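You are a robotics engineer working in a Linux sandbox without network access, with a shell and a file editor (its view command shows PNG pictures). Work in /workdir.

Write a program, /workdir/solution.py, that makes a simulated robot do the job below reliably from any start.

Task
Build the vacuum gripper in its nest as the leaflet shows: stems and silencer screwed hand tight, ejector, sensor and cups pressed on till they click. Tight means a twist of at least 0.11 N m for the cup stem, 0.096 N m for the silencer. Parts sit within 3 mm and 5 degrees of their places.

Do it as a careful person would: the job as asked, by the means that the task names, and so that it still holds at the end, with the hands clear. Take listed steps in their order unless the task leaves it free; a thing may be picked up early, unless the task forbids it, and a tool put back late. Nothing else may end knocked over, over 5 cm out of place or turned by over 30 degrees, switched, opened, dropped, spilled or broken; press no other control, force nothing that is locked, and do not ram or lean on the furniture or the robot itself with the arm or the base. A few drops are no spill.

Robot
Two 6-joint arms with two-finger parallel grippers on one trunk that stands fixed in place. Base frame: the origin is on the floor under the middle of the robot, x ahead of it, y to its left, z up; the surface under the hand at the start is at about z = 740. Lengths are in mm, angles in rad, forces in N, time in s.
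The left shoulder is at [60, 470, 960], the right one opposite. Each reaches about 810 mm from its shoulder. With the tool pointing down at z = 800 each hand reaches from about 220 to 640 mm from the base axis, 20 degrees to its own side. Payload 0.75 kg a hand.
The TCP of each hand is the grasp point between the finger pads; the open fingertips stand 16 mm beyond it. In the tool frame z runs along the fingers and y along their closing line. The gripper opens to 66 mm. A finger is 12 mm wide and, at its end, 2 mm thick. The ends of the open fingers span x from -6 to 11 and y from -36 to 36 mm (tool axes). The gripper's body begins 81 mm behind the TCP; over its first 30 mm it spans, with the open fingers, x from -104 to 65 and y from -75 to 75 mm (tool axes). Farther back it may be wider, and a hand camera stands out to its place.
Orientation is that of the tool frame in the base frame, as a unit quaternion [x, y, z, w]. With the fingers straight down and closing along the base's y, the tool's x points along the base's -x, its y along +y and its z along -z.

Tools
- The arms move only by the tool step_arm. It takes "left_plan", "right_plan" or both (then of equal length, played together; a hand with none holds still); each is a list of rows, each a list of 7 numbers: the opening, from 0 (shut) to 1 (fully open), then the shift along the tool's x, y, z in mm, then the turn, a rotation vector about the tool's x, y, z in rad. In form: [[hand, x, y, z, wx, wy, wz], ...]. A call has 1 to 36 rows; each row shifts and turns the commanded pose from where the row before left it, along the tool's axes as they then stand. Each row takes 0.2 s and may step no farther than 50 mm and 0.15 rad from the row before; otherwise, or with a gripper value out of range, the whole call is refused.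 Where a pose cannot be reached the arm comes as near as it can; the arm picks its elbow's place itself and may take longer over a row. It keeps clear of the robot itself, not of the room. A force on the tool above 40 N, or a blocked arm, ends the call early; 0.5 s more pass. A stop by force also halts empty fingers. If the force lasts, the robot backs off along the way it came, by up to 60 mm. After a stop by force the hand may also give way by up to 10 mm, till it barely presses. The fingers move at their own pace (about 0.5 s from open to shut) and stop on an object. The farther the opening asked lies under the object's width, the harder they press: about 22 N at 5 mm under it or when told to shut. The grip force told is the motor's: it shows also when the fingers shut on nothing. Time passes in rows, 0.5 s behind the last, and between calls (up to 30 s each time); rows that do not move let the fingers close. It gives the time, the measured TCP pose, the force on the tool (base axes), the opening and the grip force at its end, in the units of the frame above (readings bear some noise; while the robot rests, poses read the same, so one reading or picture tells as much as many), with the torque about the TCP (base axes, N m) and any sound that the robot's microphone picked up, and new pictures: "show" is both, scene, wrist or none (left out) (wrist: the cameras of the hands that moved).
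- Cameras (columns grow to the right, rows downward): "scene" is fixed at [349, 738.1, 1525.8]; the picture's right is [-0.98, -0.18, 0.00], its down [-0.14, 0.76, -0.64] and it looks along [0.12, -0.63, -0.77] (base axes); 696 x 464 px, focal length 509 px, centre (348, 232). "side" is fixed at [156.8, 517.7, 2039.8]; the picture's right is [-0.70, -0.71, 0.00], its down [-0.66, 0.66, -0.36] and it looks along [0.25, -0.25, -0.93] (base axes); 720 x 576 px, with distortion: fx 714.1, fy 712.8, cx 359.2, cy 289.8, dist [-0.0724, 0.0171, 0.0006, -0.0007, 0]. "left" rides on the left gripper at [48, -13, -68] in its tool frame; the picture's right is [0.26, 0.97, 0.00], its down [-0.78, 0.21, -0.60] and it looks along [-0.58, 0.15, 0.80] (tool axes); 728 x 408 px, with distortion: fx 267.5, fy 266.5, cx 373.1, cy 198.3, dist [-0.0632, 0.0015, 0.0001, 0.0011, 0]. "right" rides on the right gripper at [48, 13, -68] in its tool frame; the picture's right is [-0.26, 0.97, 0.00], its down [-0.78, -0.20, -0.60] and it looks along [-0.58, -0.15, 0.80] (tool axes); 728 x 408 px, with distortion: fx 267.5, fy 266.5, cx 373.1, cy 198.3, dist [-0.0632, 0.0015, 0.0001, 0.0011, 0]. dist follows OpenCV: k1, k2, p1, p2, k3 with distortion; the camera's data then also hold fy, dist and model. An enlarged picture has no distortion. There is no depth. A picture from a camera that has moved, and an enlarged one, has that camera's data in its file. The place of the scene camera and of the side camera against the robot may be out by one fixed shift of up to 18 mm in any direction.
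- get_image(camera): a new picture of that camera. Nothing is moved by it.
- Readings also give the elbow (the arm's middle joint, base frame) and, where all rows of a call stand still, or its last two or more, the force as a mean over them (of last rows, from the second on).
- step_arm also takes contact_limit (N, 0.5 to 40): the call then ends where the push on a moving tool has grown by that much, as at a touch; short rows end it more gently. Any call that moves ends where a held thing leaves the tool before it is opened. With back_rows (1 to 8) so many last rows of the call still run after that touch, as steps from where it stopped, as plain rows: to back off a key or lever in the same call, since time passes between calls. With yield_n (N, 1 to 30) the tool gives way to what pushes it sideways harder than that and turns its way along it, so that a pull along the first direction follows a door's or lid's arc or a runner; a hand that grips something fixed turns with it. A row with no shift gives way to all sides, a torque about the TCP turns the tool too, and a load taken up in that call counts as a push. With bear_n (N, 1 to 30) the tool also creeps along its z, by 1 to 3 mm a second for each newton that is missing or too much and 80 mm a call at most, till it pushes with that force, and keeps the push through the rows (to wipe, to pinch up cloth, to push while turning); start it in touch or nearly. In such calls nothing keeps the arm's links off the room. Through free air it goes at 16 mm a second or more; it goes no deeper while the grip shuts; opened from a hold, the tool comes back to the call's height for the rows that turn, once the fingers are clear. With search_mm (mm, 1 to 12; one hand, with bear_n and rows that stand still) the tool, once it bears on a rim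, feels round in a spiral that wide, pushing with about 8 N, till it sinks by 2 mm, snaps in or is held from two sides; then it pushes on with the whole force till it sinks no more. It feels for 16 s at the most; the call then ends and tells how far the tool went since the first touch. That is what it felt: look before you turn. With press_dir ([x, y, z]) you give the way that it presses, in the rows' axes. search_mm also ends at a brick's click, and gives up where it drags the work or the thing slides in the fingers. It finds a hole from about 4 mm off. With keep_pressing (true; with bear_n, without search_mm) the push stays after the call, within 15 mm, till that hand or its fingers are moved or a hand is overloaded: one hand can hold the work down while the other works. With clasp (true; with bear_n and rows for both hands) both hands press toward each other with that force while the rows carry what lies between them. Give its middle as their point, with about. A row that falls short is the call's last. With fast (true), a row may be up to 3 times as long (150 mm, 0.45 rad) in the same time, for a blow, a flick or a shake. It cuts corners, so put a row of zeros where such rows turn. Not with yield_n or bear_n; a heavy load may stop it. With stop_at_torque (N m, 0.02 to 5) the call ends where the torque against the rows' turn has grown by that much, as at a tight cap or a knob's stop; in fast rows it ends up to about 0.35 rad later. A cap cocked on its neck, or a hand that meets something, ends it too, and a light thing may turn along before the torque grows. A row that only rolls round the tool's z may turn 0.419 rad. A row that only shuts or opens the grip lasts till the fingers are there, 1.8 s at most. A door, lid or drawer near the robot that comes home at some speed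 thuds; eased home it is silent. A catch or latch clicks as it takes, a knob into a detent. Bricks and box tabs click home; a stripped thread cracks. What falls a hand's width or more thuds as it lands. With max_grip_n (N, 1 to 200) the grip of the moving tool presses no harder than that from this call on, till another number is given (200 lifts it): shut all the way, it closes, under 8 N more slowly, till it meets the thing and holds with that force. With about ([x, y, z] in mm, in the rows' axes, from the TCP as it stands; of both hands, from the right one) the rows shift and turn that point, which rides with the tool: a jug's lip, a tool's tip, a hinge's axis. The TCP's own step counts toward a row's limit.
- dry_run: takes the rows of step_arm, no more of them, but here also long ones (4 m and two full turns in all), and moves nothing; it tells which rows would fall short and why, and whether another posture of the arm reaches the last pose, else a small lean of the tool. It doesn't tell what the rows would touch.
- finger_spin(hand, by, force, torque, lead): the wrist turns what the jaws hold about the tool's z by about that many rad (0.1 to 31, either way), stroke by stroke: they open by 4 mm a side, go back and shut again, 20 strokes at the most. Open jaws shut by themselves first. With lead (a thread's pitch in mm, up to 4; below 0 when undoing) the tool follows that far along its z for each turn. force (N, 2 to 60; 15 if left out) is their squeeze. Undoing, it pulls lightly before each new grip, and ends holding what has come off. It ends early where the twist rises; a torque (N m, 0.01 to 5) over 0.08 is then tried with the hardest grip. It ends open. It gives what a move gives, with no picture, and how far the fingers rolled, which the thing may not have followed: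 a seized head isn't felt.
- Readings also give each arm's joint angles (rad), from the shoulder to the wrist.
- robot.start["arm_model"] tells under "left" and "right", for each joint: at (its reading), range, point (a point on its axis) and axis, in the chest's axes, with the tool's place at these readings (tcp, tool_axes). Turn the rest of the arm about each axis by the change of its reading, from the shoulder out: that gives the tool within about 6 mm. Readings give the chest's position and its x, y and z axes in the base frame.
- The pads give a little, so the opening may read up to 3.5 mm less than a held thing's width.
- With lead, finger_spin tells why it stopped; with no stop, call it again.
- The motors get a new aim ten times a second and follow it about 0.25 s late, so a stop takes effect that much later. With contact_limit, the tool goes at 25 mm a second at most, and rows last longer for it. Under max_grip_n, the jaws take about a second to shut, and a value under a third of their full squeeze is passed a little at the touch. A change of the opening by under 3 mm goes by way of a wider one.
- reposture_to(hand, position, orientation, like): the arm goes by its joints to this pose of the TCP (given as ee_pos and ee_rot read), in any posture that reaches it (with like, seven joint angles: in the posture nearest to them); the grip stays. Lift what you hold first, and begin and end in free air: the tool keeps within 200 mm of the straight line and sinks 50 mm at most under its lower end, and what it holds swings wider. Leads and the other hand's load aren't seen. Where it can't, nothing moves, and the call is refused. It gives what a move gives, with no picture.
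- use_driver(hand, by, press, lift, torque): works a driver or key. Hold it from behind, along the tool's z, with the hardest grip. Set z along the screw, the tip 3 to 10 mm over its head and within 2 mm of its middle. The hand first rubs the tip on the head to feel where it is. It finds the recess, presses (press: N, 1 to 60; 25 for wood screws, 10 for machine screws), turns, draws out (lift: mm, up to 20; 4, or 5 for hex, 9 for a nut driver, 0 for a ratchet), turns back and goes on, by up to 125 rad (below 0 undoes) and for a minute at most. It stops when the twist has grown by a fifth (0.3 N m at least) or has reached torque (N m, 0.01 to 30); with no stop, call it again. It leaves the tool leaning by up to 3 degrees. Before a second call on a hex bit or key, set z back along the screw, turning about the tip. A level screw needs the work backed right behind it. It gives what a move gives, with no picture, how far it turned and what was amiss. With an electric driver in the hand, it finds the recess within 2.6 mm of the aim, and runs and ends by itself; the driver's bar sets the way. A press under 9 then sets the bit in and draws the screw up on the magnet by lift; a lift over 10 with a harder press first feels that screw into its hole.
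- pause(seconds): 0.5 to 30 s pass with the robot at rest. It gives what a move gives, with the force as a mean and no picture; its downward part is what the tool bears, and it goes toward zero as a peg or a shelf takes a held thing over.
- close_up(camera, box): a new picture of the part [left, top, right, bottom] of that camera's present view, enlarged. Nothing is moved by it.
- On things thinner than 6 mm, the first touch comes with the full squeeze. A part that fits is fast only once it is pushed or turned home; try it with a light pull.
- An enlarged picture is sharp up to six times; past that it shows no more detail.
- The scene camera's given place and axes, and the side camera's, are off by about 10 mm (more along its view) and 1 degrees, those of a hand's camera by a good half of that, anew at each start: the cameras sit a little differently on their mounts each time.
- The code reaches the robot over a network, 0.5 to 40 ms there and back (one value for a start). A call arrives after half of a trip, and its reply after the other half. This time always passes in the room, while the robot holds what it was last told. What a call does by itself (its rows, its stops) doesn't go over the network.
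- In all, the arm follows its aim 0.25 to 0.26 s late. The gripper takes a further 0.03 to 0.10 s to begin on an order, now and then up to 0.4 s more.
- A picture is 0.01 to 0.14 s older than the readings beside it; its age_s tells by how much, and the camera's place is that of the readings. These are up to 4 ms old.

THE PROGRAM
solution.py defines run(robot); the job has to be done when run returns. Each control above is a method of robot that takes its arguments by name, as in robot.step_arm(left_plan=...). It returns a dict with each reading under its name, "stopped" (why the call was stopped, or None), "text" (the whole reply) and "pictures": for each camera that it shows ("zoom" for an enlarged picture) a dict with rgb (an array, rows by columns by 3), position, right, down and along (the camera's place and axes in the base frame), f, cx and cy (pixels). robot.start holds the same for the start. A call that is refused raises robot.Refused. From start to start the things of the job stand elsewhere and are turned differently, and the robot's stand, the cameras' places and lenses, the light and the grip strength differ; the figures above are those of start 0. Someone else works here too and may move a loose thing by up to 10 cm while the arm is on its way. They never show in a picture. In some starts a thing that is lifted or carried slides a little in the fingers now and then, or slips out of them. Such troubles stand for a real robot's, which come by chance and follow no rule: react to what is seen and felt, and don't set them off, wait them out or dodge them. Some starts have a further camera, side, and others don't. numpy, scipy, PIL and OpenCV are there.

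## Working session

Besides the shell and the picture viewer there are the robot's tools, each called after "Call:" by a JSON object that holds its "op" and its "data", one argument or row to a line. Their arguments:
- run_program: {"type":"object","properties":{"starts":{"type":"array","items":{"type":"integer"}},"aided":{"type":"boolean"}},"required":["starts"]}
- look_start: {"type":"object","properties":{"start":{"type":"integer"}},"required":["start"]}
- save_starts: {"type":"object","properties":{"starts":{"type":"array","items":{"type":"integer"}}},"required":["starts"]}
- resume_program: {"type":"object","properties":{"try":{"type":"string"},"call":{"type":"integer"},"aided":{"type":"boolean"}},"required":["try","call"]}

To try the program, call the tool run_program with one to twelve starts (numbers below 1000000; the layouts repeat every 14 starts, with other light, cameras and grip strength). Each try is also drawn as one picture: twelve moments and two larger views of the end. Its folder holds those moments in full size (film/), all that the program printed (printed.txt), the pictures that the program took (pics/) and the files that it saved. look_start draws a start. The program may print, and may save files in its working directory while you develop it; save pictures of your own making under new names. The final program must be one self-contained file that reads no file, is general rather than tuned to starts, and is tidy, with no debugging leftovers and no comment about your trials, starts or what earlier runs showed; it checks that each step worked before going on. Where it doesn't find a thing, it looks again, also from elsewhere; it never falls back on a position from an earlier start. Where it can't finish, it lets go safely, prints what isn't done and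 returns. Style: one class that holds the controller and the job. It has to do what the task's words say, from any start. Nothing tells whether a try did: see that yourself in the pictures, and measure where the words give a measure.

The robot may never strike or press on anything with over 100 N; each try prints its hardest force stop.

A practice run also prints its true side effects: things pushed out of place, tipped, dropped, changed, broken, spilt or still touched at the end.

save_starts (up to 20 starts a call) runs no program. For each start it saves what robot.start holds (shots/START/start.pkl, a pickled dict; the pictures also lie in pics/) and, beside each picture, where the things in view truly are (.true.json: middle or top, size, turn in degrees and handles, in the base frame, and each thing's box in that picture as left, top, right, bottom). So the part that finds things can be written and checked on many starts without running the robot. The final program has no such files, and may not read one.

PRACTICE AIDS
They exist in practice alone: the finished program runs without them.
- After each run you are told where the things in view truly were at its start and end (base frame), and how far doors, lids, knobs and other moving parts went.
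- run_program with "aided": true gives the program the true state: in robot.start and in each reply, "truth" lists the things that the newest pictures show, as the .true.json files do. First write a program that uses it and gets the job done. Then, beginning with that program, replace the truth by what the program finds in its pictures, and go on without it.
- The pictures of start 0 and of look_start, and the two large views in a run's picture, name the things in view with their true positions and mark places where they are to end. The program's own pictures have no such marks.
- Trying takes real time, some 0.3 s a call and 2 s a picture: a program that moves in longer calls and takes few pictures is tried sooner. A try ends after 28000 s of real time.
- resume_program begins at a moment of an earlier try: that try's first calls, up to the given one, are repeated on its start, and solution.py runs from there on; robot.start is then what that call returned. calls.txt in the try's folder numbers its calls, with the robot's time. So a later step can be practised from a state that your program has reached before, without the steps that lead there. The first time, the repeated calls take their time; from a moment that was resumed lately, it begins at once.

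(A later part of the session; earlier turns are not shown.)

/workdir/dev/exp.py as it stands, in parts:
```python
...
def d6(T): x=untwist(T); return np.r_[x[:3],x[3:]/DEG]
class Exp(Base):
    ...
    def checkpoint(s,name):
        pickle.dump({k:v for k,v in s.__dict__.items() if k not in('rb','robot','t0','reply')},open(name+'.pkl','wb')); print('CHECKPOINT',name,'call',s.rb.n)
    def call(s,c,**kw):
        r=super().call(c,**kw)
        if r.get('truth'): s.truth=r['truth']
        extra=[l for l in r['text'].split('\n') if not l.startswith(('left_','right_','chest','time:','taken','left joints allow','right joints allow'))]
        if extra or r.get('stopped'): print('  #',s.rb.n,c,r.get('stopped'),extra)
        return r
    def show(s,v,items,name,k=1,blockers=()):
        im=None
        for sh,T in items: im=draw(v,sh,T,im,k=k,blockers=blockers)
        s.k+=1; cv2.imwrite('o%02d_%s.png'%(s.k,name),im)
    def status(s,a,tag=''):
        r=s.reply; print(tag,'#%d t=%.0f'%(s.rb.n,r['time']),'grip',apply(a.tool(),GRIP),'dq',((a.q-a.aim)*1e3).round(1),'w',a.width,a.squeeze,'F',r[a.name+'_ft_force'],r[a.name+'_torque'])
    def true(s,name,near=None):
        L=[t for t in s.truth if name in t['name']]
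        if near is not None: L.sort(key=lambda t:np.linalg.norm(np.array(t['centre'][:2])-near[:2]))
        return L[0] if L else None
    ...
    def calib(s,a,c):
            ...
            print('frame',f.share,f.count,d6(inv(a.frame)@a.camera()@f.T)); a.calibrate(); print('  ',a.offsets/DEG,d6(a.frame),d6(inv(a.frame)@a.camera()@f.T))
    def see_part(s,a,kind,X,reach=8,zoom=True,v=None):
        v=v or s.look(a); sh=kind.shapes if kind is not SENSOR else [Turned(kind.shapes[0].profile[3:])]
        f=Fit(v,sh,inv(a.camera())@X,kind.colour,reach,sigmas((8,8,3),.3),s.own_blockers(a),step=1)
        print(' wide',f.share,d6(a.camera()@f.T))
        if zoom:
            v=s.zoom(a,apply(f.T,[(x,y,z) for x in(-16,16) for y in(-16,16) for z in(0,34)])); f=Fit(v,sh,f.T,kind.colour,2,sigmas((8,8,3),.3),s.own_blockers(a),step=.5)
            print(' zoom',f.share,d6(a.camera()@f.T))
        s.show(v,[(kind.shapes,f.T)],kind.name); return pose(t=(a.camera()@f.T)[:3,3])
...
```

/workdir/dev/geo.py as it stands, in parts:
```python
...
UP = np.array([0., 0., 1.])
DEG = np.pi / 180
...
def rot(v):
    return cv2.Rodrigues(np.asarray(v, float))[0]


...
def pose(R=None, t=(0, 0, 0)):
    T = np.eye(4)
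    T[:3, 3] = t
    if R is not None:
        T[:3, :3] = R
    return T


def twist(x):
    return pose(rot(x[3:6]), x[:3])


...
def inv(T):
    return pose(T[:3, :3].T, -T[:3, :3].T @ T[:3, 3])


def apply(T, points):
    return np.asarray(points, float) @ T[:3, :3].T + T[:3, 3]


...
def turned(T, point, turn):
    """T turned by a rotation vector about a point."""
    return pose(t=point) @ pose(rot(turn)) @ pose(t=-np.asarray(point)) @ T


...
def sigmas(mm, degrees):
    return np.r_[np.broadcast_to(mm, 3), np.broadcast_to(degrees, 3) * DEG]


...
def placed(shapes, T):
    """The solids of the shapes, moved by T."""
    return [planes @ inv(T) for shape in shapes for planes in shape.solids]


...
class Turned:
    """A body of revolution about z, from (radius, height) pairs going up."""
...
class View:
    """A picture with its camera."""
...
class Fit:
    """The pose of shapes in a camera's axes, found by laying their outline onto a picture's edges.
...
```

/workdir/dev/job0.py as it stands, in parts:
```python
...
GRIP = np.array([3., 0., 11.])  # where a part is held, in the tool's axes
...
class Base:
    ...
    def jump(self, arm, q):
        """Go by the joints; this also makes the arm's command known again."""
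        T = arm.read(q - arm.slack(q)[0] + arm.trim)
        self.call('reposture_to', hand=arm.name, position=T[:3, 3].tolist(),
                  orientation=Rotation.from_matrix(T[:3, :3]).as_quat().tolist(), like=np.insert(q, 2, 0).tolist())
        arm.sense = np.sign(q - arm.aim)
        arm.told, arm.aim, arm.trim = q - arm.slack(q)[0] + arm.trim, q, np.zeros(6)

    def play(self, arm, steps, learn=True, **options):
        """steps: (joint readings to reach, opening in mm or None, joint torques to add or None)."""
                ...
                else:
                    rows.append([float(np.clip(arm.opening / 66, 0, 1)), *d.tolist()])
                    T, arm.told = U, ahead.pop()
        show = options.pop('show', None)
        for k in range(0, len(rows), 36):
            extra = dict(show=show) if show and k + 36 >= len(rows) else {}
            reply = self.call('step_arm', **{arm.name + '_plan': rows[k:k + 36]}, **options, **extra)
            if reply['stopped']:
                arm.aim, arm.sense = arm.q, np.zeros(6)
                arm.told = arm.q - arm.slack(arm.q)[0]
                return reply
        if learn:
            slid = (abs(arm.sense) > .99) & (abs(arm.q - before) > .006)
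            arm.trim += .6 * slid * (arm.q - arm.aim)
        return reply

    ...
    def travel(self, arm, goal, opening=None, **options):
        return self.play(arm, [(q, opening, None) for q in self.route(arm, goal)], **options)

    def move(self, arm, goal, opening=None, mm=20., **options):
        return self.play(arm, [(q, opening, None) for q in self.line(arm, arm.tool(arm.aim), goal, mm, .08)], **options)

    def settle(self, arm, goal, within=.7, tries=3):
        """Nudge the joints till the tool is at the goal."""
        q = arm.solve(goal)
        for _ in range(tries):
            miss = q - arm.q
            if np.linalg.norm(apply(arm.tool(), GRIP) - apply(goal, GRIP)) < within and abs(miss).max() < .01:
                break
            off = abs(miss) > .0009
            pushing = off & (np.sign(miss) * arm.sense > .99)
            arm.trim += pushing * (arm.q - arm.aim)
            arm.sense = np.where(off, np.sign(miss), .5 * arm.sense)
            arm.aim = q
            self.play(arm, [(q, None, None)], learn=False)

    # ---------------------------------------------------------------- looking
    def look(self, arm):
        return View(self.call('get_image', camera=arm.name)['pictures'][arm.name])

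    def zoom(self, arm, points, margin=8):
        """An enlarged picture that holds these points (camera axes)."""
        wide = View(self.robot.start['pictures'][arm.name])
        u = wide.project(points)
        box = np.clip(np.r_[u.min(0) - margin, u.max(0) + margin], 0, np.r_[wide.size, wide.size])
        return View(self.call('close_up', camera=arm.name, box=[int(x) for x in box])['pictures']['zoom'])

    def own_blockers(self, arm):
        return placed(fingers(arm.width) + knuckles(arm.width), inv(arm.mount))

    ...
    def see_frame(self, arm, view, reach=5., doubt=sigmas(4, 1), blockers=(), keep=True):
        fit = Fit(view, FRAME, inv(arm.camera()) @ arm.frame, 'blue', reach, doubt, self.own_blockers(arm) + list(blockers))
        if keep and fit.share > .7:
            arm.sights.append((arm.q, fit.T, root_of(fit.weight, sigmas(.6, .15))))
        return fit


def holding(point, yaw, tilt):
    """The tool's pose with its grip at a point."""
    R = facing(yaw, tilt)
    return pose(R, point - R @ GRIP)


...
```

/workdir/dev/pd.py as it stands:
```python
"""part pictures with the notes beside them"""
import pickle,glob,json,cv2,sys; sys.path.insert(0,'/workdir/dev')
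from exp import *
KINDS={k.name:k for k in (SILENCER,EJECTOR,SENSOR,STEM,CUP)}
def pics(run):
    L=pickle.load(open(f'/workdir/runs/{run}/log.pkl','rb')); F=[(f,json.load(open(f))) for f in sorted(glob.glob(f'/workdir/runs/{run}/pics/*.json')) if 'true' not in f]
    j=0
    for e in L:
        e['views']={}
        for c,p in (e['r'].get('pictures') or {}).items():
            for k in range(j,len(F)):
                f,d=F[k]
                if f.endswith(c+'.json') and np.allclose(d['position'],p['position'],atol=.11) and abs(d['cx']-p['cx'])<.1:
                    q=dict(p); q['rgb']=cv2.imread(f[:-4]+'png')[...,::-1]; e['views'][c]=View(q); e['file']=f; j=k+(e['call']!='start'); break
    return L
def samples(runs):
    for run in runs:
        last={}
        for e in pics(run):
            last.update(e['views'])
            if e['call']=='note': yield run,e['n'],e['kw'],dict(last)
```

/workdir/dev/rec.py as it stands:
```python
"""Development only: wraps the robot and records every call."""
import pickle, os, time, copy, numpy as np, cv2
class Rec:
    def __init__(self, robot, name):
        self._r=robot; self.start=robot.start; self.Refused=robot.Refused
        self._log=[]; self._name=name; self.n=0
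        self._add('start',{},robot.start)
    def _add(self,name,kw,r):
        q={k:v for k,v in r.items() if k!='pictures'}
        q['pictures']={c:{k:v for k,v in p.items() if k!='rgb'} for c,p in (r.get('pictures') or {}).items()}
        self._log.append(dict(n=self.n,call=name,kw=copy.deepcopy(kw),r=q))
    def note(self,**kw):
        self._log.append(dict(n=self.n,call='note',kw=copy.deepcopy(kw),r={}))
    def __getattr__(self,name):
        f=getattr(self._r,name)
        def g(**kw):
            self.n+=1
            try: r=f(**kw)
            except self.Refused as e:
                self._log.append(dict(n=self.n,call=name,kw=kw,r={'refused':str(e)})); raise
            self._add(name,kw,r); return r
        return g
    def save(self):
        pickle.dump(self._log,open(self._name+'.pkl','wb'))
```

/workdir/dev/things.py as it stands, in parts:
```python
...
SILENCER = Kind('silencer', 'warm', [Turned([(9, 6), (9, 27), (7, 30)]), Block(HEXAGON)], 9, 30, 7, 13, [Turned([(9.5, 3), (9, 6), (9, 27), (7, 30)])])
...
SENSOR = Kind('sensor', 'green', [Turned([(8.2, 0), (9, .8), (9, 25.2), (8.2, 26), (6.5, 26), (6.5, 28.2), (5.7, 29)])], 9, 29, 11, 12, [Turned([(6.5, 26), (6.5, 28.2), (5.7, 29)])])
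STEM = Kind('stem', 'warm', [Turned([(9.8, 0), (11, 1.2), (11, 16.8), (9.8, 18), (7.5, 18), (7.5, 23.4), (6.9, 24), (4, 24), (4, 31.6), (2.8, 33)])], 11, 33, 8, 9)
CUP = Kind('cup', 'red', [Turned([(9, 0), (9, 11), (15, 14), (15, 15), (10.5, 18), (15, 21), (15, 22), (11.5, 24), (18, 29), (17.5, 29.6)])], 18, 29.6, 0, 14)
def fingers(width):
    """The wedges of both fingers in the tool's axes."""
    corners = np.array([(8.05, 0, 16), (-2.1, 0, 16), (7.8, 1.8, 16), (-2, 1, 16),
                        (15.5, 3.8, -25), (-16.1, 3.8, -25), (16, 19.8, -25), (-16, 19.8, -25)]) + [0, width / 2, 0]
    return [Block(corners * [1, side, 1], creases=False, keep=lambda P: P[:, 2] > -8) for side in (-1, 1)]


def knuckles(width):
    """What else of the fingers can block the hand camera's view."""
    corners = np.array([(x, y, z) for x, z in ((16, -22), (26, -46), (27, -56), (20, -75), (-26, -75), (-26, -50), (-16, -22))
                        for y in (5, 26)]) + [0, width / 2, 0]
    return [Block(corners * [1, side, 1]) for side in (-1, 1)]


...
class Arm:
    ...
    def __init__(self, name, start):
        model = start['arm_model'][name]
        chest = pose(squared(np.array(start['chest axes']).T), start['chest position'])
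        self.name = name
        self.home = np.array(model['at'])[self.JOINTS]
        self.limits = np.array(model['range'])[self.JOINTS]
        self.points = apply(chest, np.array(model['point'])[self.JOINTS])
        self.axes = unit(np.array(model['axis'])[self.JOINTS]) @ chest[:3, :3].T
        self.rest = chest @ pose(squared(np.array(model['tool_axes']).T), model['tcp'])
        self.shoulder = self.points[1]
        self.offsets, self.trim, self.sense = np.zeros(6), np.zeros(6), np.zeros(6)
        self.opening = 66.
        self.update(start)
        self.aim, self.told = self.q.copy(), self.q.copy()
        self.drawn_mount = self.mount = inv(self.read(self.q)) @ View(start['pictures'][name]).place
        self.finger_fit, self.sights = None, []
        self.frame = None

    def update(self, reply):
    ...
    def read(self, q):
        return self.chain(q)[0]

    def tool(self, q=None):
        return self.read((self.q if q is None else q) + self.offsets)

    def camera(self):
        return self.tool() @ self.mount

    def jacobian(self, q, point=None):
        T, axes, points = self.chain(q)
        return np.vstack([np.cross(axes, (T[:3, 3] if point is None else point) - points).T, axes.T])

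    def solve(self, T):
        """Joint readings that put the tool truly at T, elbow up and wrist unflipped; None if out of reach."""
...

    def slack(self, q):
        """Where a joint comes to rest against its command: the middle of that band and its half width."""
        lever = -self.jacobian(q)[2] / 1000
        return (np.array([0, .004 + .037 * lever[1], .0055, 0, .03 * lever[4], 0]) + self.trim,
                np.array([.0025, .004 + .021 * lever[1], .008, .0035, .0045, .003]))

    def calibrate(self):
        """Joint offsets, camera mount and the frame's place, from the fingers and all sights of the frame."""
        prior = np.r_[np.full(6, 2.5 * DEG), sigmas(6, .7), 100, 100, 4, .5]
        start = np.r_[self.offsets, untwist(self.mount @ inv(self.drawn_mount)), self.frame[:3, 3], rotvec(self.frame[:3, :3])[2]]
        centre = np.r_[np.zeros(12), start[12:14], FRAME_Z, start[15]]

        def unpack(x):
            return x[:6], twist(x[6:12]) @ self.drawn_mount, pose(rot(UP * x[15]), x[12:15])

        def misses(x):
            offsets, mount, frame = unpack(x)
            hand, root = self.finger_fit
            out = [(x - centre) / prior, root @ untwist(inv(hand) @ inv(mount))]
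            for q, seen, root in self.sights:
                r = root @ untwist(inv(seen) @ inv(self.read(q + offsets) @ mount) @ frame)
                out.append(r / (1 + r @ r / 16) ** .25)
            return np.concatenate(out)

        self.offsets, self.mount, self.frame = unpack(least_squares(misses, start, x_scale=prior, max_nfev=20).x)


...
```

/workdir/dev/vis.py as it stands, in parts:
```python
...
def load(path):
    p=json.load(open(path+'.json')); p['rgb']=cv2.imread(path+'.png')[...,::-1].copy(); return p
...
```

View /workdir/view/m.png

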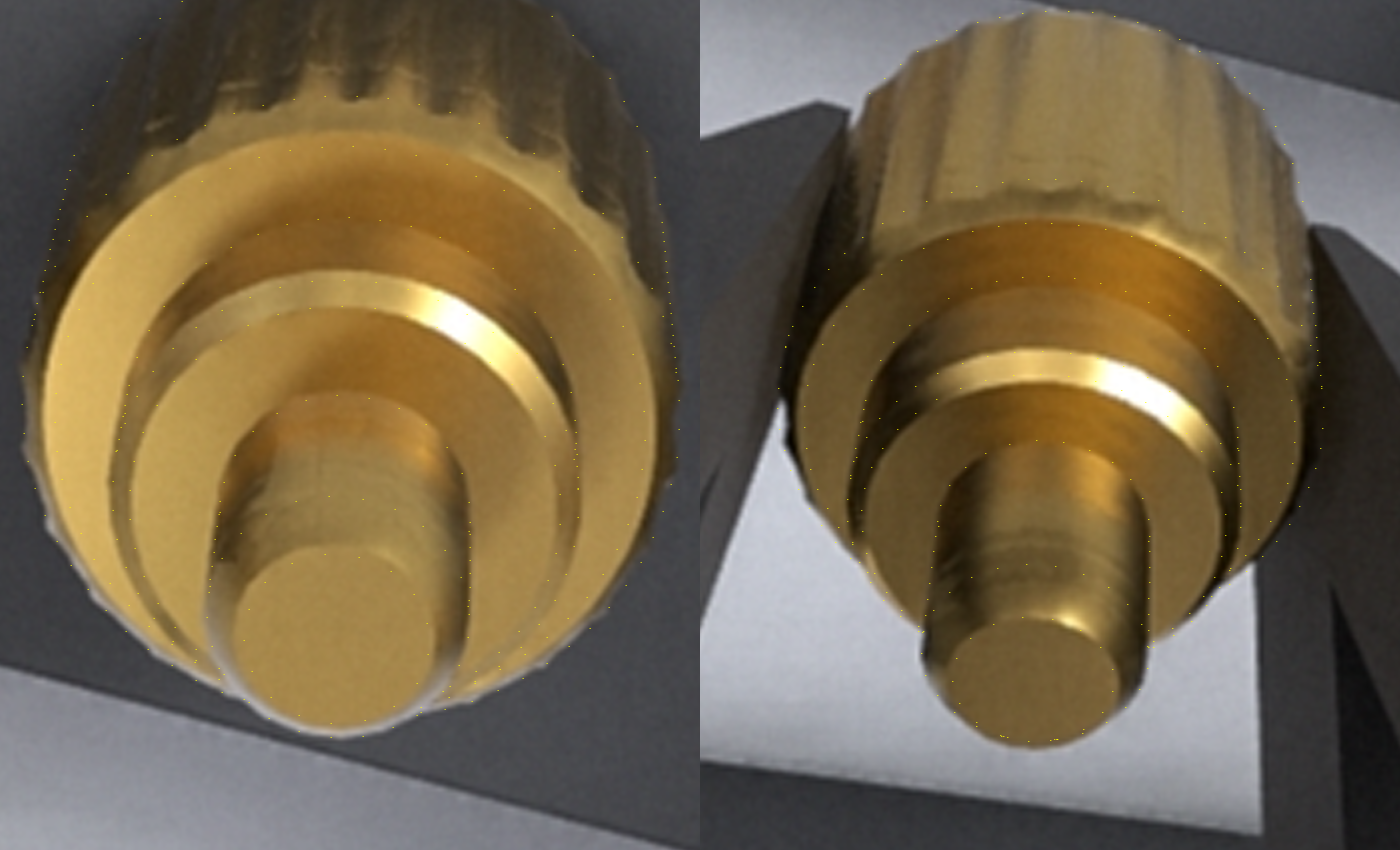

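```bash
cd /workdir; cat > /tmp/t2.py <<'EOF'
import sys; sys.path.insert(0,'/workdir/dev')
from pd import *
from scipy.optimize import least_squares
D=[]
def shapes(p): return [Turned([(10,0),(p[0],p[1]),(p[0],18-p[1]),(p[2],18),(7.5,18),(7.5,24-p[3]),(p[4],24),(4,24),(4,33-p[5]),(p[6],33)])]
for run,n,k,V in samples(['011_start0']):
    kind=KINDS[k['kind']]; v=V['zoom']
    if kind is not STEM: continue
    if k['held']:
        T=inv(k['mount'])@k['H']; bl=placed(fingers(k['width'])+knuckles(k['width']),inv(k['mount'])); doubt=sigmas(3,(5,5,15))
    else: T=inv(k['cam'])@k['X']; bl=[]; doubt=sigmas((8,8,3),(.3,.3,15))
    D.append((v,T,bl,doubt))
def ev(p,show=False):
    m=[]
    for v,T,bl,doubt in D:
        f=Fit(v,shapes(p),T,'warm',2,doubt,bl,step=.6,search=True); m.append((f.merit,f.score)); P=inv(T)@f.T
        if show: print(np.r_[apply(P,(0,0,-8))+[0,0,8],P[:2,2]/DEG,f.score,f.merit])
    return np.mean(m,0)
p=np.array([10.7,1.2,10,.7,6.8,1.5,3.]); b=ev(p,True); print(b)
for it in range(2):
  for i in range(7):
    for d in(.1,-.1):
        while True:
            q=p.copy(); q[i]+=d*(2 if i in(1,5) else 1); c=ev(q)
            if c[0]>b[0]+.004: p,b=q,c; print(p,b)
            else: break
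ev(p,True)
EOF
python3 /tmp/t2.py; nproc
```

```text
[-0.76  0.63  0.95 -0.12 -0.18  0.73  2.73]
[-0.82  0.01  1.1  -0.2  -0.11  0.67  3.02]
[ 0.14  0.07  0.21 -0.15 -0.29  0.69  2.86]
[-0.15 -0.05  0.64  0.22 -0.11  0.75  3.03]
[-0.32  0.15  0.74  0.43 -0.44  0.71  3.58]
[3.04 0.71]
[10.8  1.2 10.   0.7  6.8  1.5  3. ] [3.06 0.73]
[10.8  1.2 10.1  0.7  6.8  1.5  3. ] [3.1  0.72]
[10.8  1.2 10.1  0.8  6.8  1.5  3. ] [3.12 0.75]
[10.8  1.2 10.1  0.9  6.8  1.5  3. ] [3.13 0.76]
[10.8  1.2 10.1  0.9  6.7  1.5  3. ] [3.14 0.75]
[-0.57  0.77  0.33 -0.1  -0.18  0.8   2.81]
[-0.5  -0.03  0.48 -0.25 -0.08  0.75  3.15]
[ 0.31 -0.05  0.23 -0.4  -0.08  0.7   2.95]
[ 0.09 -0.06  0.59 -0.05 -0.09  0.76  3.1 ]
[ 0.05  0.07  0.67 -0.09 -0.32  0.74  3.69]
2
```

```bash
cd /workdir; python3 - <<'EOF'
s=open('dev/things.py').read()
s=s.replace("[(9.8, 0), (11, 1.2), (11, 16.8), (9.8, 18), (7.5, 18), (7.5, 23.4), (6.9, 24), (4, 24), (4, 31.6), (2.8, 33)]","[(10, 0), (10.8, 1.2), (10.8, 16.8), (10, 18), (7.5, 18), (7.5, 23.2), (6.8, 24), (4, 24), (4, 31.5), (3, 33)]")
open('dev/things.py','w').write(s)
EOF
cat > /tmp/t3.py <<'EOF'
import sys; sys.path.insert(0,'/workdir/dev')
from pd import *
st=pickle.load(open('/workdir/runs/007_start0/cal.pkl','rb')); a=st['left']
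L=pickle.load(open('/workdir/runs/009_start0/log.pkl','rb'))
T=a.read(a.told); off=a.offsets; a.offsets=np.zeros(6); q0=a.q
for e in L[1:]:
    if e['call']!='step_arm': continue
    for r in e['kw']['left_plan']: T=T@twist(np.array(r[1:]))
    told=a.solve(T); a.update(e['r']); m,h=a.slack(a.q)
    print(e['n'],len(e['kw']['left_plan']),'moved',((a.q-q0)*1e3).round(0),'q-told-mid',((a.q-told-m+a.trim)*1e3).round(1),a.read(a.q)[:3,3]); q0=a.q
print(h*1e3,(m-a.trim)*1e3)
EOF
python3 /tmp/t3.py
```

```text
1 15 moved [-495.   -0.    9.  117.  602.  598.] q-told-mid [  0.5 -15.   -6.7  -1.8   5.1   1.8] [542.94 381.88 850.3 ]
3 11 moved [   6.   38.   21.    2.  -61. -601.] q-told-mid [ -1.4 -19.4  -4.2  -1.5   5.2   1.5] [542.76 378.2  826.49]
5 1 moved [ -1.  23.  18.   2. -39.  -3.] q-told-mid [  2.5 -17.7  -4.3   0.2   6.3   0.8] [541.02 378.4  810.59]
6 1 moved [-0. -0. -0. -8. -3.  2.] q-told-mid [ 4.  11.2 -0.2 -0.3  5.1  1.3] [542.02 379.5  810.79]
7 1 moved [-3.  0. -1.  5.  5. -1.] q-told-mid [ 4.2  4.1  0.9 -2.2  0.6  2.1] [541.54 380.19 810.97]
8 3 moved [ -0.  52.  21.   0. -83.  -0.] q-told-mid [  4.2 -21.1   3.2  -2.1  -4.9   1.9] [541.83 379.89 780.79]
9 1 moved [-0.  6. -9.  0.  8. -0.] q-told-mid [  2.9 -20.1  15.   -0.1 -12.7   2.9] [542.43 379.79 780.18]
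10 1 moved [-0.  0. -1.  0. 18. -0.] q-told-mid [ 2.2  9.1 -2.3  0.7  2.2  3.8] [539.28 380.49 780.19]
11 1 moved [-0.  0.  3. -0. -9.  0.] q-told-mid [ 1.7 12.4 -2.   0.7  1.9  2.4] [540.1  380.49 779.51]
13 2 moved [-0. -7.  0.  2.  1. -1.] q-told-mid [ 1.6  5.6 -1.6  2.4  2.5  1.5] [540.94 380.1  782.68]
15 4 moved [ -0. -22. -14.  -3.  49.  -1.] q-told-mid [ 1.5 15.3  7.1 -0.4  2.1  1. ] [540.14 380.89 796.79]
16 3 moved [ -0. -93. -36.  -2. 114.   0.] q-told-mid [ 1.4 13.2  6.9 -2.5 -0.6  1.1] [542.44 381.19 851.4 ]
18 3 moved [   1. -123. -241.   -0.  361.   -2.] q-told-mid [ 2.5 11.8 11.8 -2.5 -5.5 -0.9] [542.52 381.22 980.6 ]
[ 2.5 14.3  8.   3.5  4.5  3. ] [ 0.   22.14  5.5   0.    0.23  0.  ]
```

```bash
cd /workdir; cat >> /tmp/t3.py <<'EOF'
print()
st=pickle.load(open('/workdir/runs/007_start0/cal.pkl','rb')); a=st['left']
T=a.read(a.told); a.offsets=np.zeros(6); q0=a.q
for e in L[1:]:
    if e['call']!='step_arm': continue
    for r in e['kw']['left_plan']: T=T@twist(np.array(r[1:]))
    told=a.solve(T); a.update(e['r']); J=a.jacobian(a.q); tau=J[:3].T@e['r']['left_ft_force']/1000+J[3:].T@e['r']['left_torque']
    print(e['n'],'moved',((a.q-q0)*1e3).round(0),'q-told',((a.q-told)*1e3).round(1),'tau',tau.round(2),'rows',np.array(e['kw']['left_plan'])[:,1:4].round(1).tolist() if e['n'] in(8,9) else ''); q0=a.q
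EOF
python3 /tmp/t3.py | tail -13
```

```text
1 moved [-495.   -0.    9.  117.  602.  598.] q-told [ 0.5  7.1 -1.2 -1.8  5.3  1.8] tau [-0.17 -1.2  -0.91 -0.17 -0.09 -0.04] rows 
3 moved [   6.   38.   21.    2.  -61. -601.] q-told [-1.4  2.8  1.3 -1.5  5.4  1.5] tau [-0.32 -1.27 -0.73 -0.19  0.06 -0.03] rows 
5 moved [ -1.  23.  18.   2. -39.  -3.] q-told [2.5 4.4 1.2 0.2 6.5 0.8] tau [ 0.15 -1.28 -0.72 -0.04  0.09 -0.05] rows 
6 moved [-0. -0. -0. -8. -3.  2.] q-told [ 4.  33.4  5.3 -0.3  5.3  1.3] tau [-0.1   1.69  1.09  0.07  0.05  0.05] rows 
7 moved [-3.  0. -1.  5.  5. -1.] q-told [ 4.2 26.2  6.4 -2.2  0.8  2.1] tau [-0.37  0.5  -0.48 -0.23 -0.55 -0.07] rows 
8 moved [ -0.  52.  21.   0. -83.  -0.] q-told [ 4.2  1.1  8.7 -2.1 -4.6  1.9] tau [-0.08 -1.21 -0.78 -0.08  0.03 -0.02] rows [[4.8, 0.6, 21.9], [0.5, -0.1, 10.0], [0.5, -0.1, 10.0]]
9 moved [-0.  6. -9.  0.  8. -0.] q-told [  2.9   2.1  20.5  -0.1 -12.4   2.9] tau [ 0.15  0.48  2.33  0.01  1.35 -0.04] rows [[-3.6, -1.1, -2.7]]
10 moved [-0.  0. -1.  0. 18. -0.] q-told [ 2.2 31.1  3.2  0.7  2.3  3.8] tau [-0.25  1.14 -0.47 -0.12 -0.86 -0.01] rows 
11 moved [-0.  0.  3. -0. -9.  0.] q-told [ 1.7 34.4  3.5  0.7  2.1  2.4] tau [-0.33  0.44 -2.53 -0.14 -1.82 -0.  ] rows 
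13 moved [-0. -7.  0.  2.  1. -1.] q-told [ 1.6 27.7  3.9  2.4  2.7  1.5] tau [ 0.38 -1.3  -2.87  0.02 -1.53 -0.01] rows 
15 moved [ -0. -22. -14.  -3.  49.  -1.] q-told [ 1.5 37.4 12.6 -0.4  2.2  1. ] tau [ 0.33  2.29  0.72  0.18 -0.47  0.04] rows 
16 moved [ -0. -93. -36.  -2. 114.   0.] q-told [ 1.4 35.3 12.4 -2.5 -0.4  1.1] tau [ 0.13  1.5   0.37  0.06 -0.44 -0.02] rows 
18 moved [   1. -123. -241.   -0.  361.   -2.] q-told [ 2.5 33.9 17.3 -2.5 -5.2 -0.9] tau [-0.01  1.94  0.7  -0.02 -0.48 -0.02] rows 
```

```bash
cd /workdir; cat > solution.py <<'EOF'
import sys; sys.path.insert(0,'/workdir/dev')
from exp import *
def run(robot):
  e=Exp(robot,'/workdir/runs/007_start0/cal.pkl'); a=e.left; a.offsets=np.zeros(6); out=open('out.txt','w')
  try:
    e.jump(a,a.solve(holding(np.array([520,170,880.]),-.55,0))); T=a.read(a.told); T0=T.copy(); q0=a.solve(T0)
    def go(tag,rows):
        nonlocal T
        qb=a.q; r=e.call('step_arm',left_plan=[[1,*map(float,x)] for x in rows])
        for x in rows: T=T@twist(np.array(x,float))
        told=a.solve(T); print(tag,'moved',((a.q-qb)*1e3).round(0),'q-told',((a.q-told)*1e3).round(1),'at',d6(inv(T0)@a.read(a.q))[:3].round(1),'F',r['left_ft_force'],r['left_torque'],file=out)
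    z=lambda d:[0,0,d,0,0,0]; x=lambda d:[d,0,0,0,0,0]; y=lambda d:[0,d,0,0,0,0]
    for k in range(2): go('up',[z(-10)]*3); go('dn',[z(10)]*3)
    for k in range(4): go('x+',[x(1.5)])
    for k in range(8): go('x-',[x(-1.5)])
    for k in range(4): go('x+',[x(1.5)])
    for k in range(2): go('up',[z(-10)]*3); go('dn',[z(10)]*3)
    for k in range(6): go('z-',[z(-4)])
    for k in range(6): go('z+',[z(4)])
    for k in range(3): go('y+',[y(1.5)])
    for k in range(6): go('y-',[y(-1.5)])
    for k in range(3): go('y+',[y(1.5)])
    go('up',[z(-30)]); go('dn',[z(30)]); go('up',[z(-3)]*10); go('dn',[z(3)]*10); go('still',[z(0)]*10)
    print(e.call('dry_run',left_plan=[[1,*z(1)]])['text'],file=out)
  finally: e.rb.save(); print(time.time()-e.t0)
EOF
```

```text
(no output)
```

Call:
{"op": "resume_program", "data": {
  "try": "007_start0",
  "call": 7
}}

```text
start 0: the program ran to its end; ended at 62 s after 55 calls; force stops 0; side effects: none; picture: runs/012_start0/film.png
truly, at the start (base frame, mm): silencer middle [539.0, 382.0, 770.0], turned -95.0 degrees; ejector cartridge middle [544.0, 436.0, 764.0], turned -95.0 degrees; vacuum sensor middle [535.0, 329.0, 766.0], turned -95.0 degrees; cup stem middle [414.0, 479.0, 771.0], turned -101.0 degrees; cup stem middle [404.0, 432.0, 771.0], turned -101.0 degrees; cup stem middle [395.0, 385.0, 771.0], turned -101.0 degrees; cup stem middle [385.0, 337.0, 771.0], turned -101.0 degrees; suction cup middle [479.0, -10.0, 773.0], turned -76.0 degrees; suction cup middle [495.0, -74.0, 773.0], turned -76.0 degrees; suction cup middle [510.0, -138.0, 773.0], turned -76.0 degrees; suction cup middle [526.0, -202.0, 773.0], turned -76.0 degrees; cup holder middle [502.0, -106.0, 752.0], turned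 -76.0 degrees; gripper frame middle [524.0, 150.0, 771.0], turned -90.0 degrees; stem holder middle [399.0, 408.0, 749.0], turned -101.0 degrees; fittings holder middle [539.0, 382.0, 749.0], turned -95.0 degrees
truly, at the end (base frame, mm): silencer middle [539.0, 382.0, 770.0], turned -95.0 degrees; ejector cartridge middle [544.0, 436.0, 764.0], turned -95.0 degrees; vacuum sensor middle [535.0, 329.0, 766.0], turned -95.0 degrees; cup stem middle [414.0, 479.0, 771.0], turned -101.0 degrees; cup stem middle [404.0, 432.0, 771.0], turned -101.0 degrees; cup stem middle [395.0, 385.0, 771.0], turned -101.0 degrees; cup stem middle [385.0, 337.0, 771.0], turned -101.0 degrees; suction cup middle [479.0, -10.0, 773.0], turned -76.0 degrees; suction cup middle [495.0, -74.0, 773.0], turned -76.0 degrees; suction cup middle [510.0, -138.0, 773.0], turned -76.0 degrees; suction cup middle [526.0, -202.0, 773.0], turned -76.0 degrees; gripper frame middle [524.0, 150.0, 771.0], turned -90.0 degrees; leaflet middle [768.0, 229.0, 873.0], turned -108.0 degrees; fittings holder middle [539.0, 382.0, 749.0], turned -95.0 degrees; stem holder middle [399.0, 408.0, 749.0], turned -101.0 degrees; cup holder middle [502.0, -106.0, 752.0], turned -76.0 degrees
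  # 55 dry_run None ['every row is in reach']
44.151835441589355
```

```bash
cd /workdir; cat runs/012*/out.txt | sed 's/  */ /g'
```

```text
up moved [ -0. -3. -74. -0. 88. -1.] q-told [ 2.5 21.4 10.4 -2. 0.5 -0.7] at [ 3.4 -1. -15.1] F [-5.9, 3.5, -2.6] [-0.05, -0.2, 0.03]
dn moved [ 0. 3. 63. 0. -82. 0.] q-told [ 2.6 10.5 -1.9 -1.6 7.2 -0.6] at [ 1.8 -1.2 5.3] F [1.5, -1.4, 3.1] [0.18, 0.07, -0.01]
up moved [ 0. -2. -60. -0. 81. -0.] q-told [ 2.6 21.6 14.1 -1.7 -1. -0.7] at [ 3.9 -1.1 -13.9] F [-5.0, 2.5, -2.0] [-0.04, -0.2, -0.03]
dn moved [ 0. 2. 58. 0. -80. 0.] q-told [ 2.8 10.6 -3.4 -1.5 7.9 -0.6] at [ 1.6 -1.3 4.9] F [1.0, -1.7, 2.2] [0.14, 0.11, 0.07]
x+ moved [-0. 1. 15. -1. -7. -0.] q-told [ 2.4 18.9 -2.1 -2.2 6.9 -0.7] at [ 3.8 -0.9 9.8] F [3.7, -3.4, 1.2] [0.16, 0.1, 0.04]
x+ moved [ 0. -1. 8. 1. -4. 0.] q-told [ 2.6 25.6 -7. -1.6 9. -0.7] at [ 5.1 -1.2 12. ] F [6.6, -4.9, 1.1] [0.14, 0.11, 0.02]
x+ moved [ 0. 1. 18. -0. -8. 0.] q-told [ 2.6 33.3 -2. -1.9 7. -0.7] at [ 8.1 -1. 17.6] F [10.4, -6.4, 0.0] [0.17, 0.12, -0.01]
x+ moved [-0. 0. 12. -0. -5. -0.] q-told [ 2.4 40.5 -2.5 -1.9 7.8 -0.8] at [10.2 -0.9 21.3] F [14.5, -9.2, -0.4] [0.15, 0.15, -0.02]
x- moved [-0. -1. 1. -0. -1. -0.] q-told [ 2.3 32.5 11.9 -2. 1. -0.8] at [10.3 -0.8 21.2] F [0.5, 0.5, -2.4] [-0.01, -0.08, -0.01]
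x- moved [ 0. -0. -13. 0. 4. 0.] q-told [ 2.5 25.2 12.5 -1.9 -0.9 -0.7] at [ 8. -0.9 17.5] F [-3.2, 2.6, -2.9] [-0.03, -0.16, -0.03]
x- moved [ -1. -1. -10. 1. 5. -0.] q-told [ 2. 17.3 15.6 -1.4 -1.6 -0.9] at [ 6.4 -0.8 14.2] F [-6.2, 4.5, -2.1] [-0.08, -0.16, 0.01]
x- moved [ 0. -0. -18. -0. 8. 0.] q-told [ 2.4 9.6 11.3 -1.7 0.3 -0.7] at [ 3.5 -1. 8.6] F [-11.0, 6.4, -0.4] [-0.09, -0.17, 0.04]
x- moved [ -1. 4. -10. 1. 4. -0.] q-told [ 1.9 5.6 15.6 -0.8 -1.8 -0.9] at [ 2.3 -0.9 7.8] F [-10.7, 7.7, -1.2] [-0.02, -0.18, 0.01]
x- moved [ 0. 10. -16. -0. 7. 0.] q-told [ 2.5 7.8 13.9 -1.1 -0.9 -0.6] at [ 0.8 -1.2 8.5] F [-11.5, 6.6, -0.8] [-0.01, -0.21, 0.03]
x- moved [ -1. 6. -10. -0. 4. -0.] q-told [ 1.9 5.9 18.4 -1.3 -3.2 -0.8] at [-0.3 -0.8 8.8] F [-10.9, 6.9, -1.6] [-0.06, -0.19, 0.0]
x- moved [ 0. 7. -14. 0. 7. 0.] q-told [ 2.2 5. 18.8 -1.3 -3.4 -0.6] at [-1.9 -1. 8.4] F [-11.5, 6.9, -0.9] [-0.02, -0.2, -0.01]
x+ moved [ 0. 2. -4. 0. 2. -0.] q-told [ 2.2 15.1 -0.5 -1.3 6. -0.7] at [-2.2 -1. 8.3] F [4.2, -1.9, 3.1] [0.13, 0.11, -0.02]
x+ moved [-0. 1. 14. 0. -7. -0.] q-told [ 1.8 23.6 -1.1 -1.2 5.5 -0.9] at [-0.3 -0.8 12.8] F [7.1, -5.8, 1.6] [0.16, 0.12, 0.0]
x+ moved [-0. 0. 12. 1. -4. -0.] q-told [ 1.5 31.3 -3.6 -0.1 8.1 -1.1] at [ 1.7 -0.8 16.3] F [8.7, -5.8, 1.2] [0.15, 0.14, -0.01]
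x+ moved [ 0. 0. 17. -1. -11. 0.] q-told [ 1.6 38.8 -0.3 -0.8 4. -1. ] at [ 3.9 -0.8 21.3] F [13.0, -8.2, -0.2] [0.12, 0.12, -0.01]
up moved [ -0. -13. -61. 0. 84. -0.] q-told [ 1.5 39.7 13.8 -0.4 -1.1 -1.1] at [ 5. -0.7 -4. ] F [3.0, -1.5, -3.8] [-0.09, -0.18, 0.0]
dn moved [ -0. 1. 61. 0. -81. -0.] q-told [ 1.3 27.7 -0.2 -0.4 7.2 -1.2] at [ 3.6 -0.7 15.2] F [9.4, -5.6, 0.8] [0.13, 0.11, 0.06]
up moved [ 0. -3. -66. -1. 83. -0.] q-told [ 1.4 38. 9.2 -0.9 1.2 -1.2] at [ 4.3 -0.6 -6.3] F [0.3, -1.1, -4.4] [-0.08, -0.14, -0.03]
dn moved [ 0. 3. 61. 0. -81. 0.] q-told [ 1.4 27.6 -5.3 -0.5 8.8 -1.1] at [ 2.6 -0.7 13.7] F [7.5, -5.0, 1.8] [0.15, 0.14, 0.04]
z- moved [ 0. -1. 1. 0. -1. 0.] q-told [ 1.4 29.5 4.9 -0.5 -3.7 -1.1] at [ 2.7 -0.7 13.7] F [6.7, -4.0, -0.8] [-0.07, -0.18, -0.01]
z- moved [-0. -1. -5. 0. 15. -0.] q-told [ 1.3 30.7 9. -0.4 0. -1.2] at [ 4.4 -0.6 11.6] F [-3.4, 1.8, -2.3] [-0.11, -0.16, 0.02]
z- moved [ 0. -1. -12. 0. 13. 0.] q-told [ 1.6 32.2 6.2 -0.3 1.4 -1.1] at [ 4. -0.8 7.6] F [4.6, -3.9, -2.0] [0.07, -0.03, 0.01]
z- moved [-0. -1. -2. -0. 7. 0.] q-told [ 1.5 33.3 14.3 -0.6 -3. -1.1] at [ 4.9 -0.7 6.6] F [-0.6, 1.0, -3.7] [-0.05, -0.19, 0.02]
z- moved [ -0. -0. -17. -0. 16. -0.] q-told [ 1.1 34.8 7.6 -0.7 0.6 -1.2] at [ 4. -0.5 1.4] F [-0.9, 0.3, -3.7] [-0.06, -0.15, 0.05]
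z- moved [-0. -1. -4. 0. 10. -0.] q-told [ 1. 34.8 14.5 -0.3 -1.2 -1.3] at [ 5.1 -0.5 -0.5] F [1.3, -0.1, -4.0] [-0.1, -0.17, 0.0]
z+ moved [-0. 0. -6. 0. 0. -0.] q-told [ 1. 33.9 -1.9 -0. 11.2 -1.3] at [ 3.9 -0.6 -1.9] F [3.6, -2.6, -0.2] [0.13, 0.14, 0.0]
z+ moved [ 0. 0. 6. -1. -13. 0.] q-told [ 1.5 32.5 -6.3 -0.8 9.9 -1.1] at [ 2.6 -0.7 0.1] F [9.2, -4.9, 1.6] [0.12, 0.13, 0.03]
z+ moved [ -0. 0. 10. 0. -12. -0.] q-told [ 1. 30.8 -6.5 -0.4 10.1 -1.3] at [ 2.5 -0.5 3.1] F [10.1, -5.2, -0.6] [0.14, 0.13, -0.01]
z+ moved [ -0. 0. 12. -0. -14. -0.] q-told [ 0.8 29. -4.2 -0.8 7.5 -1.4] at [ 2.5 -0.3 6.8] F [8.3, -6.0, 0.9] [0.08, 0.12, -0.01]
z+ moved [ 1. 0. 4. -0. -8. 0.] q-told [ 1.5 26.9 -9.1 -0.8 10.7 -1.1] at [ 1.9 -0.7 8.2] F [6.1, -4.7, 1.1] [0.13, 0.16, -0.03]
z+ moved [ -1. -1. 10. 0. -12. -0.] q-told [ 0.8 23.8 -7.7 -0.7 9.8 -1.4] at [ 1.9 -0.4 10.9] F [5.4, -3.2, 1.9] [0.14, 0.13, -0.01]
y+ moved [-0. 1. 5. -0. -4. -1.] q-told [ 3.2 24.6 -2.7 -1. 6. 0. ] at [ 2.5 -0.1 12.8] F [6.5, -4.0, 1.2] [0.14, 0.14, 0.02]
y+ moved [-3. -0. 1. 0. 0. -2.] q-told [ 3.3 24.7 -2.6 -1. 6.4 0.6] at [ 2.6 1.3 12.9] F [4.8, -2.6, 0.8] [0.08, 0.08, 0.03]
y+ moved [-2. 0. 0. -0. -0. -2.] q-told [ 3.7 25.2 -2.6 -1.3 6.4 1.8] at [ 2.6 2.7 13.2] F [4.6, -2.8, 0.2] [0.11, 0.09, 0.02]
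y- moved [-0. 0. -0. -0. -0. -0.] q-told [ 0.9 25.2 -2.5 -1.3 6.1 -1. ] at [ 2.6 2.7 13.2] F [5.4, -3.9, 1.3] [0.13, 0.11, -0.02]
y- moved [ 0. -0. 0. 0. 0. 0.] q-told [-1.8 24.9 -2. -1.2 6.1 -3.7] at [ 2.6 2.7 13.2] F [5.9, -3.9, 1.2] [0.14, 0.15, -0.04]
y- moved [ 1. 0. 0. 0. -0. 2.] q-told [-4. 24.8 -1.6 -0.8 5.9 -4.9] at [ 2.7 2.3 13.3] F [5.9, -3.7, 1.4] [0.14, 0.2, -0.01]
y- moved [ 3. -1. 1. -0. 0. 2.] q-told [-3.7 23.3 0.3 -1. 5.7 -6. ] at [ 3. 0.7 13. ] F [3.4, -2.0, 0.6] [0.08, 0.07, -0.05]
y- moved [ 1. 1. -1. -0. -1. 2.] q-told [-5.3 23.7 -0.1 -1. 4.7 -7.1] at [ 2.6 0.1 13.1] F [5.3, -3.8, 0.6] [0.15, 0.13, 0.01]
y- moved [ 5. -0. 1. 0. 0. 4.] q-told [-3. 23.3 1. -0.5 4.9 -6. ] at [ 2.9 -2.8 13.2] F [6.3, -4.0, 1.5] [0.1, 0.18, -0.01]
y+ moved [-0. 0. 0. 0. -0. 0.] q-told [-0.2 23.7 0.5 -0.6 5. -3.3] at [ 3. -2.8 13.2] F [5.7, -4.2, 0.7] [0.05, 0.12, 0.01]
y+ moved [ 0. -0. 0. 0. 0. 0.] q-told [ 2.6 23.8 0.3 -0.6 5.4 -0.5] at [ 3. -2.8 13.2] F [4.7, -4.4, 1.6] [0.16, 0.15, 0.06]
y+ moved [-1. -0. 0. -0. 0. -2.] q-told [ 3.9 24. -0. -0.8 5.7 0.3] at [ 3. -2. 13.2] F [5.3, -3.3, 0.9] [0.15, 0.13, 0.01]
up moved [ -1. -4. -59. -0. 79. -2.] q-told [ 2.7 33.8 16.3 -0.9 -4.6 -1.4] at [ 4.5 -1.3 -6.5] F [0.8, -0.4, -4.0] [-0.05, -0.15, 0.0]
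dn moved [ -1. 3. 58. 0. -78. -0.] q-told [ 2.2 23.2 -1.2 -0.7 6.4 -1.6] at [ 2.8 -1.1 12.5] F [5.8, -4.7, 1.4] [0.14, 0.11, 0.01]
up moved [ -1. -3. -63. 0. 82. 0.] q-told [ 1.6 34.1 11.2 -0.4 -0.1 -1.1] at [ 4.2 -0.8 -7.9] F [-0.4, 0.3, -3.0] [-0.08, -0.18, -0.01]
dn moved [ -0. 1. 58. -0. -80. -0.] q-told [ 1.4 22. -6. -0.5 8.8 -1.1] at [ 2. -0.7 10.4] F [5.8, -3.6, 2.7] [0.14, 0.19, 0.01]
still moved [-0. 0. 1. -0. -0. -0.] q-told [ 1.2 22.1 -5.1 -0.6 8.5 -1.2] at [ 2.2 -0.6 10.7] F [4.1, -3.1, 2.4] [0.12, 0.13, -0.01]
every row is in reach
```

```bash
cd /workdir; python3 - <<'EOF'
s=open('dev/things.py').read()
a=s.index("    def slack(self"); b=s.index("    def calibrate")
s=s[:a]+'''    def slack(self, q):
        """How far beyond its command a joint comes to rest: the middle of that band and its half width."""
        lever = -self.jacobian(q)[2] / 1000
        low = np.array([-.0035, .011 * lever[1], -.003, -.0035, .03 * lever[4] - .002, -.0035]) + self.trim[0]
        high = np.array([.003, .008 + .058 * lever[1], .014, .0035, .03 * lever[4] + .006, .003]) + self.trim[1]
        return (low + high) / 2, np.maximum(high - low, .002) / 2

    def inch(self, q, point, shift):
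        """Joint readings that shift a point of the tool by the shoulder and the wrist alone."""
        q, goal = q.copy(), apply(self.tool(q), point) + shift
        for _ in range(3):
            now = apply(self.tool(q), point)
            J = self.jacobian(q + self.offsets, now)[:3, [1, 3, 4]]
            q[[1, 3, 4]] += np.linalg.solve(J.T @ J + 100 * np.eye(3), J.T @ (goal - now))
        return q

'''+s[b:]
s=s.replace("self.offsets, self.trim, self.sense = np.zeros(6), np.zeros(6), np.zeros(6)","self.offsets, self.trim, self.sense = np.zeros(6), np.zeros((2, 6)), np.zeros(6)")
s=s.replace("self.drawn_mount = self.mount = inv(self.read(self.q)) @ View(start['pictures'][name]).place","self.lens = View(start['pictures'][name])\n        self.drawn_mount = self.mount = inv(self.read(self.q)) @ self.lens.place")
open('dev/things.py','w').write(s)
s=open('dev/job0.py').read()
s=s.replace("T = arm.read(q - arm.slack(q)[0] + arm.trim)","arm.told = q - arm.slack(q)[0]\n        T = arm.read(arm.told)")
s=s.replace("""        arm.sense = np.sign(q - arm.aim)
        arm.told, arm.aim, arm.trim = q - arm.slack(q)[0] + arm.trim, q, np.zeros(6)
""","""        arm.aim, arm.sense = arm.q, np.zeros(6)
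""")
s=s.replace("""            slid = (abs(arm.sense) > .99) & (abs(arm.q - before) > .006)
            arm.trim += .6 * slid * (arm.q - arm.aim)
""","""            slid = (abs(arm.q - before) > .006) * np.clip(arm.q - arm.aim, -.008, .008)
            arm.trim += .3 * slid * np.array([arm.sense > .99, arm.sense < -.99])
""")
a=s.index("    def settle"); b=s.index("    # ---------------------------------------------------------------- looking")
s=s[:a]+'''    def nudge(self, arm, point, shift, opening=None, mm=3., **options):
        """Shift a point of the tool a little from where it is; the other joints are left slack."""
        n = int(np.linalg.norm(shift) / mm) + 1
        arm.aim, arm.sense = arm.q, np.zeros(6)
        return self.play(arm, [(arm.inch(arm.q, point, np.array(shift) * s), opening, None) for s in np.arange(1, n + 1) / n], **options)

    def settle(self, arm, point, goal, within=.6, tries=3):
        for _ in range(tries):
            miss = goal - apply(arm.tool(), point)
            if np.hypot(*miss[:2]) < within and abs(miss[2]) < 2 * within:
                break
            self.nudge(arm, point, miss, learn=False)

'''+s[b:]
s=s.replace("wide = View(self.robot.start['pictures'][arm.name])\n","wide = arm.lens\n")
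open('dev/job0.py','w').write(s)
s=open('dev/exp.py').read()
a=s.index("    def see_part")
s=s[:a]+'''    def fit_part(s,v,kind,T,doubt,bl,reach=5):
        F=[Fit(v,kind.shapes,T@pose(rot(UP*y*DEG)),kind.colour,r,doubt,bl,step=.7,coloured=kind.coloured,search=True) for y in((0,20,40) if kind is SILENCER else (0,)) for r in ((reach,) if kind is SILENCER else (reach,0))]
        return max(F,key=lambda f:f.merit)
    def box(s,a,T,r=20): return s.zoom(a,apply(T,[(x,y,z) for x in(-r,r) for y in(-r,r) for z in(-6,36)]))
    def see_part(s,a,kind,X,reach=8,tilt=.3,name=''):
        T=inv(a.camera())@X; v=s.box(a,T,kind.radius+reach+2); f=s.fit_part(v,kind,T,sigmas((8,8,3),(tilt,tilt,15)),s.own_blockers(a),reach)
        s.show(v,[(kind.shapes,f.T)],kind.name+name); print(' see %.2f %.2f'%(f.score,f.merit),d6(inv(X)@a.camera()@f.T)); return a.camera()@f.T
    def in_hand(s,a,kind,H,doubt=sigmas(3,(5,5,15))):
        T=inv(a.mount)@H; v=s.box(a,T)
        f=s.fit_part(v,kind,T,doubt,s.own_blockers(a)); s.show(v,[(kind.shapes,f.T)],'held',blockers=s.own_blockers(a))
        print(' in hand %.2f %.2f'%(f.score,f.merit),d6(inv(H)@a.mount@f.T)); return a.mount@f.T
    def pick(s,a,kind,p,yaw,tilt):
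        X=pose(t=(*p[:2],759.5)); G=lambda dz:holding(X[:3,3]+UP*(kind.grip+dz),yaw,tilt); wide=2*kind.radius+14
        s.travel(a,G(45),opening=50); s.status(a,'above'); X=s.see_part(a,kind,X,reach=10)
        s.move(a,G(30),opening=wide); s.move(a,G(8),mm=10); s.status(a,'down'); s.settle(a,GRIP,apply(G(0),GRIP)); s.status(a,'settled'); print('  want',apply(G(0),GRIP))
        H=inv(a.tool())@X
        s.play(a,[(a.aim,0,None)]*2,learn=False); s.status(a,'shut')
        s.nudge(a,GRIP,UP*18,mm=6); s.status(a,'lift'); s.move(a,G(60))
        return s.in_hand(a,kind,H)
    def sight(s,a,kind,H,xy,seat=0):
        v=s.look(a); bl=placed(kind.shapes,inv(a.mount)@H)
        f=s.see_frame(a,v,blockers=bl); F=a.camera()@f.T; d=d6(inv(a.frame)@F); a.frame=F
        P=inv(F)@a.tool()@H; t=s.true(kind.name,F[:3,3]+[*xy,0]); print(' frame %.2f'%f.share,d[:3],'tip',apply(P,(0,0,-kind.spigot))-[*xy,seat],P[:2,2]/DEG, t and (t['centre'],t['yaw'],t['tilt'],t['foot_top_z']))
    def align(s,a,kind,H,xy,yaw,gap,seat=0,off=(0,0)):
        def goal(gap):
            P=pose(t=apply(a.frame,(*xy,seat+kind.spigot+gap))); T=P@inv(H); now=np.arctan2(T[1,1],T[0,1])-np.pi/2
            return turned(T,P[:3,3],UP*(yaw-now))
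        tip=apply(H,(0,0,-kind.spigot))
        s.travel(a,goal(gap+10))
        for k in range(2):
            s.sight(a,kind,H,xy,seat); s.settle(a,tip,apply(a.frame,(*np.add(xy,off),seat+gap))); s.status(a,'hover')
        s.sight(a,kind,H,xy,seat); return tip
    def press(s,a,point,force): 
        J=a.jacobian(a.aim+a.offsets,point); return J[:3].T@np.array(force)/1000
'''
s=s.replace("if extra or r.get('stopped')","extra=[l for l in extra if 'cx and cy' not in l]\n        if extra or r.get('stopped')")
open('dev/exp.py','w').write(s)
EOF
cat > solution.py <<'EOF'
import sys; sys.path.insert(0,'/workdir/dev')
from exp import *
def run(robot):
  e=Exp(robot); a=e.left; T0=robot.start['truth']; tr=lambda n:np.array([t['centre'] for t in T0 if t['name']==n])
  try:
    e.jump(e.right,e.right.solve(holding(np.array([300,-330,950.]),.5,0)))
    c=tr('gripper frame')[0]; e.calib(a,c); e.T0=T0; e.checkpoint('cal')
    p=tr('silencer')[0]; p=apply(a.frame,p-[*c[:2],794]); H=e.pick(a,SILENCER,p,0,0); e.H=H; e.checkpoint('picked')
    tip=e.align(a,SILENCER,H,(0,0),-35*DEG,3); e.checkpoint('aligned')
    for k in range(4):
        q=a.inch(a.aim,tip,-UP*3)
        if k==0: e.nudge(a,tip,-UP*3,learn=False)
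        else: e.play(a,[(q,None,None)],learn=False)
        e.status(a,'down'); e.sight(a,SILENCER,H,(0,0))
    e.H=e.in_hand(a,SILENCER,H); e.sight(a,SILENCER,e.H,(0,0)); e.checkpoint('down')
  finally: e.rb.save(); print(time.time()-e.t0)
EOF
```

```text
(no output)
```

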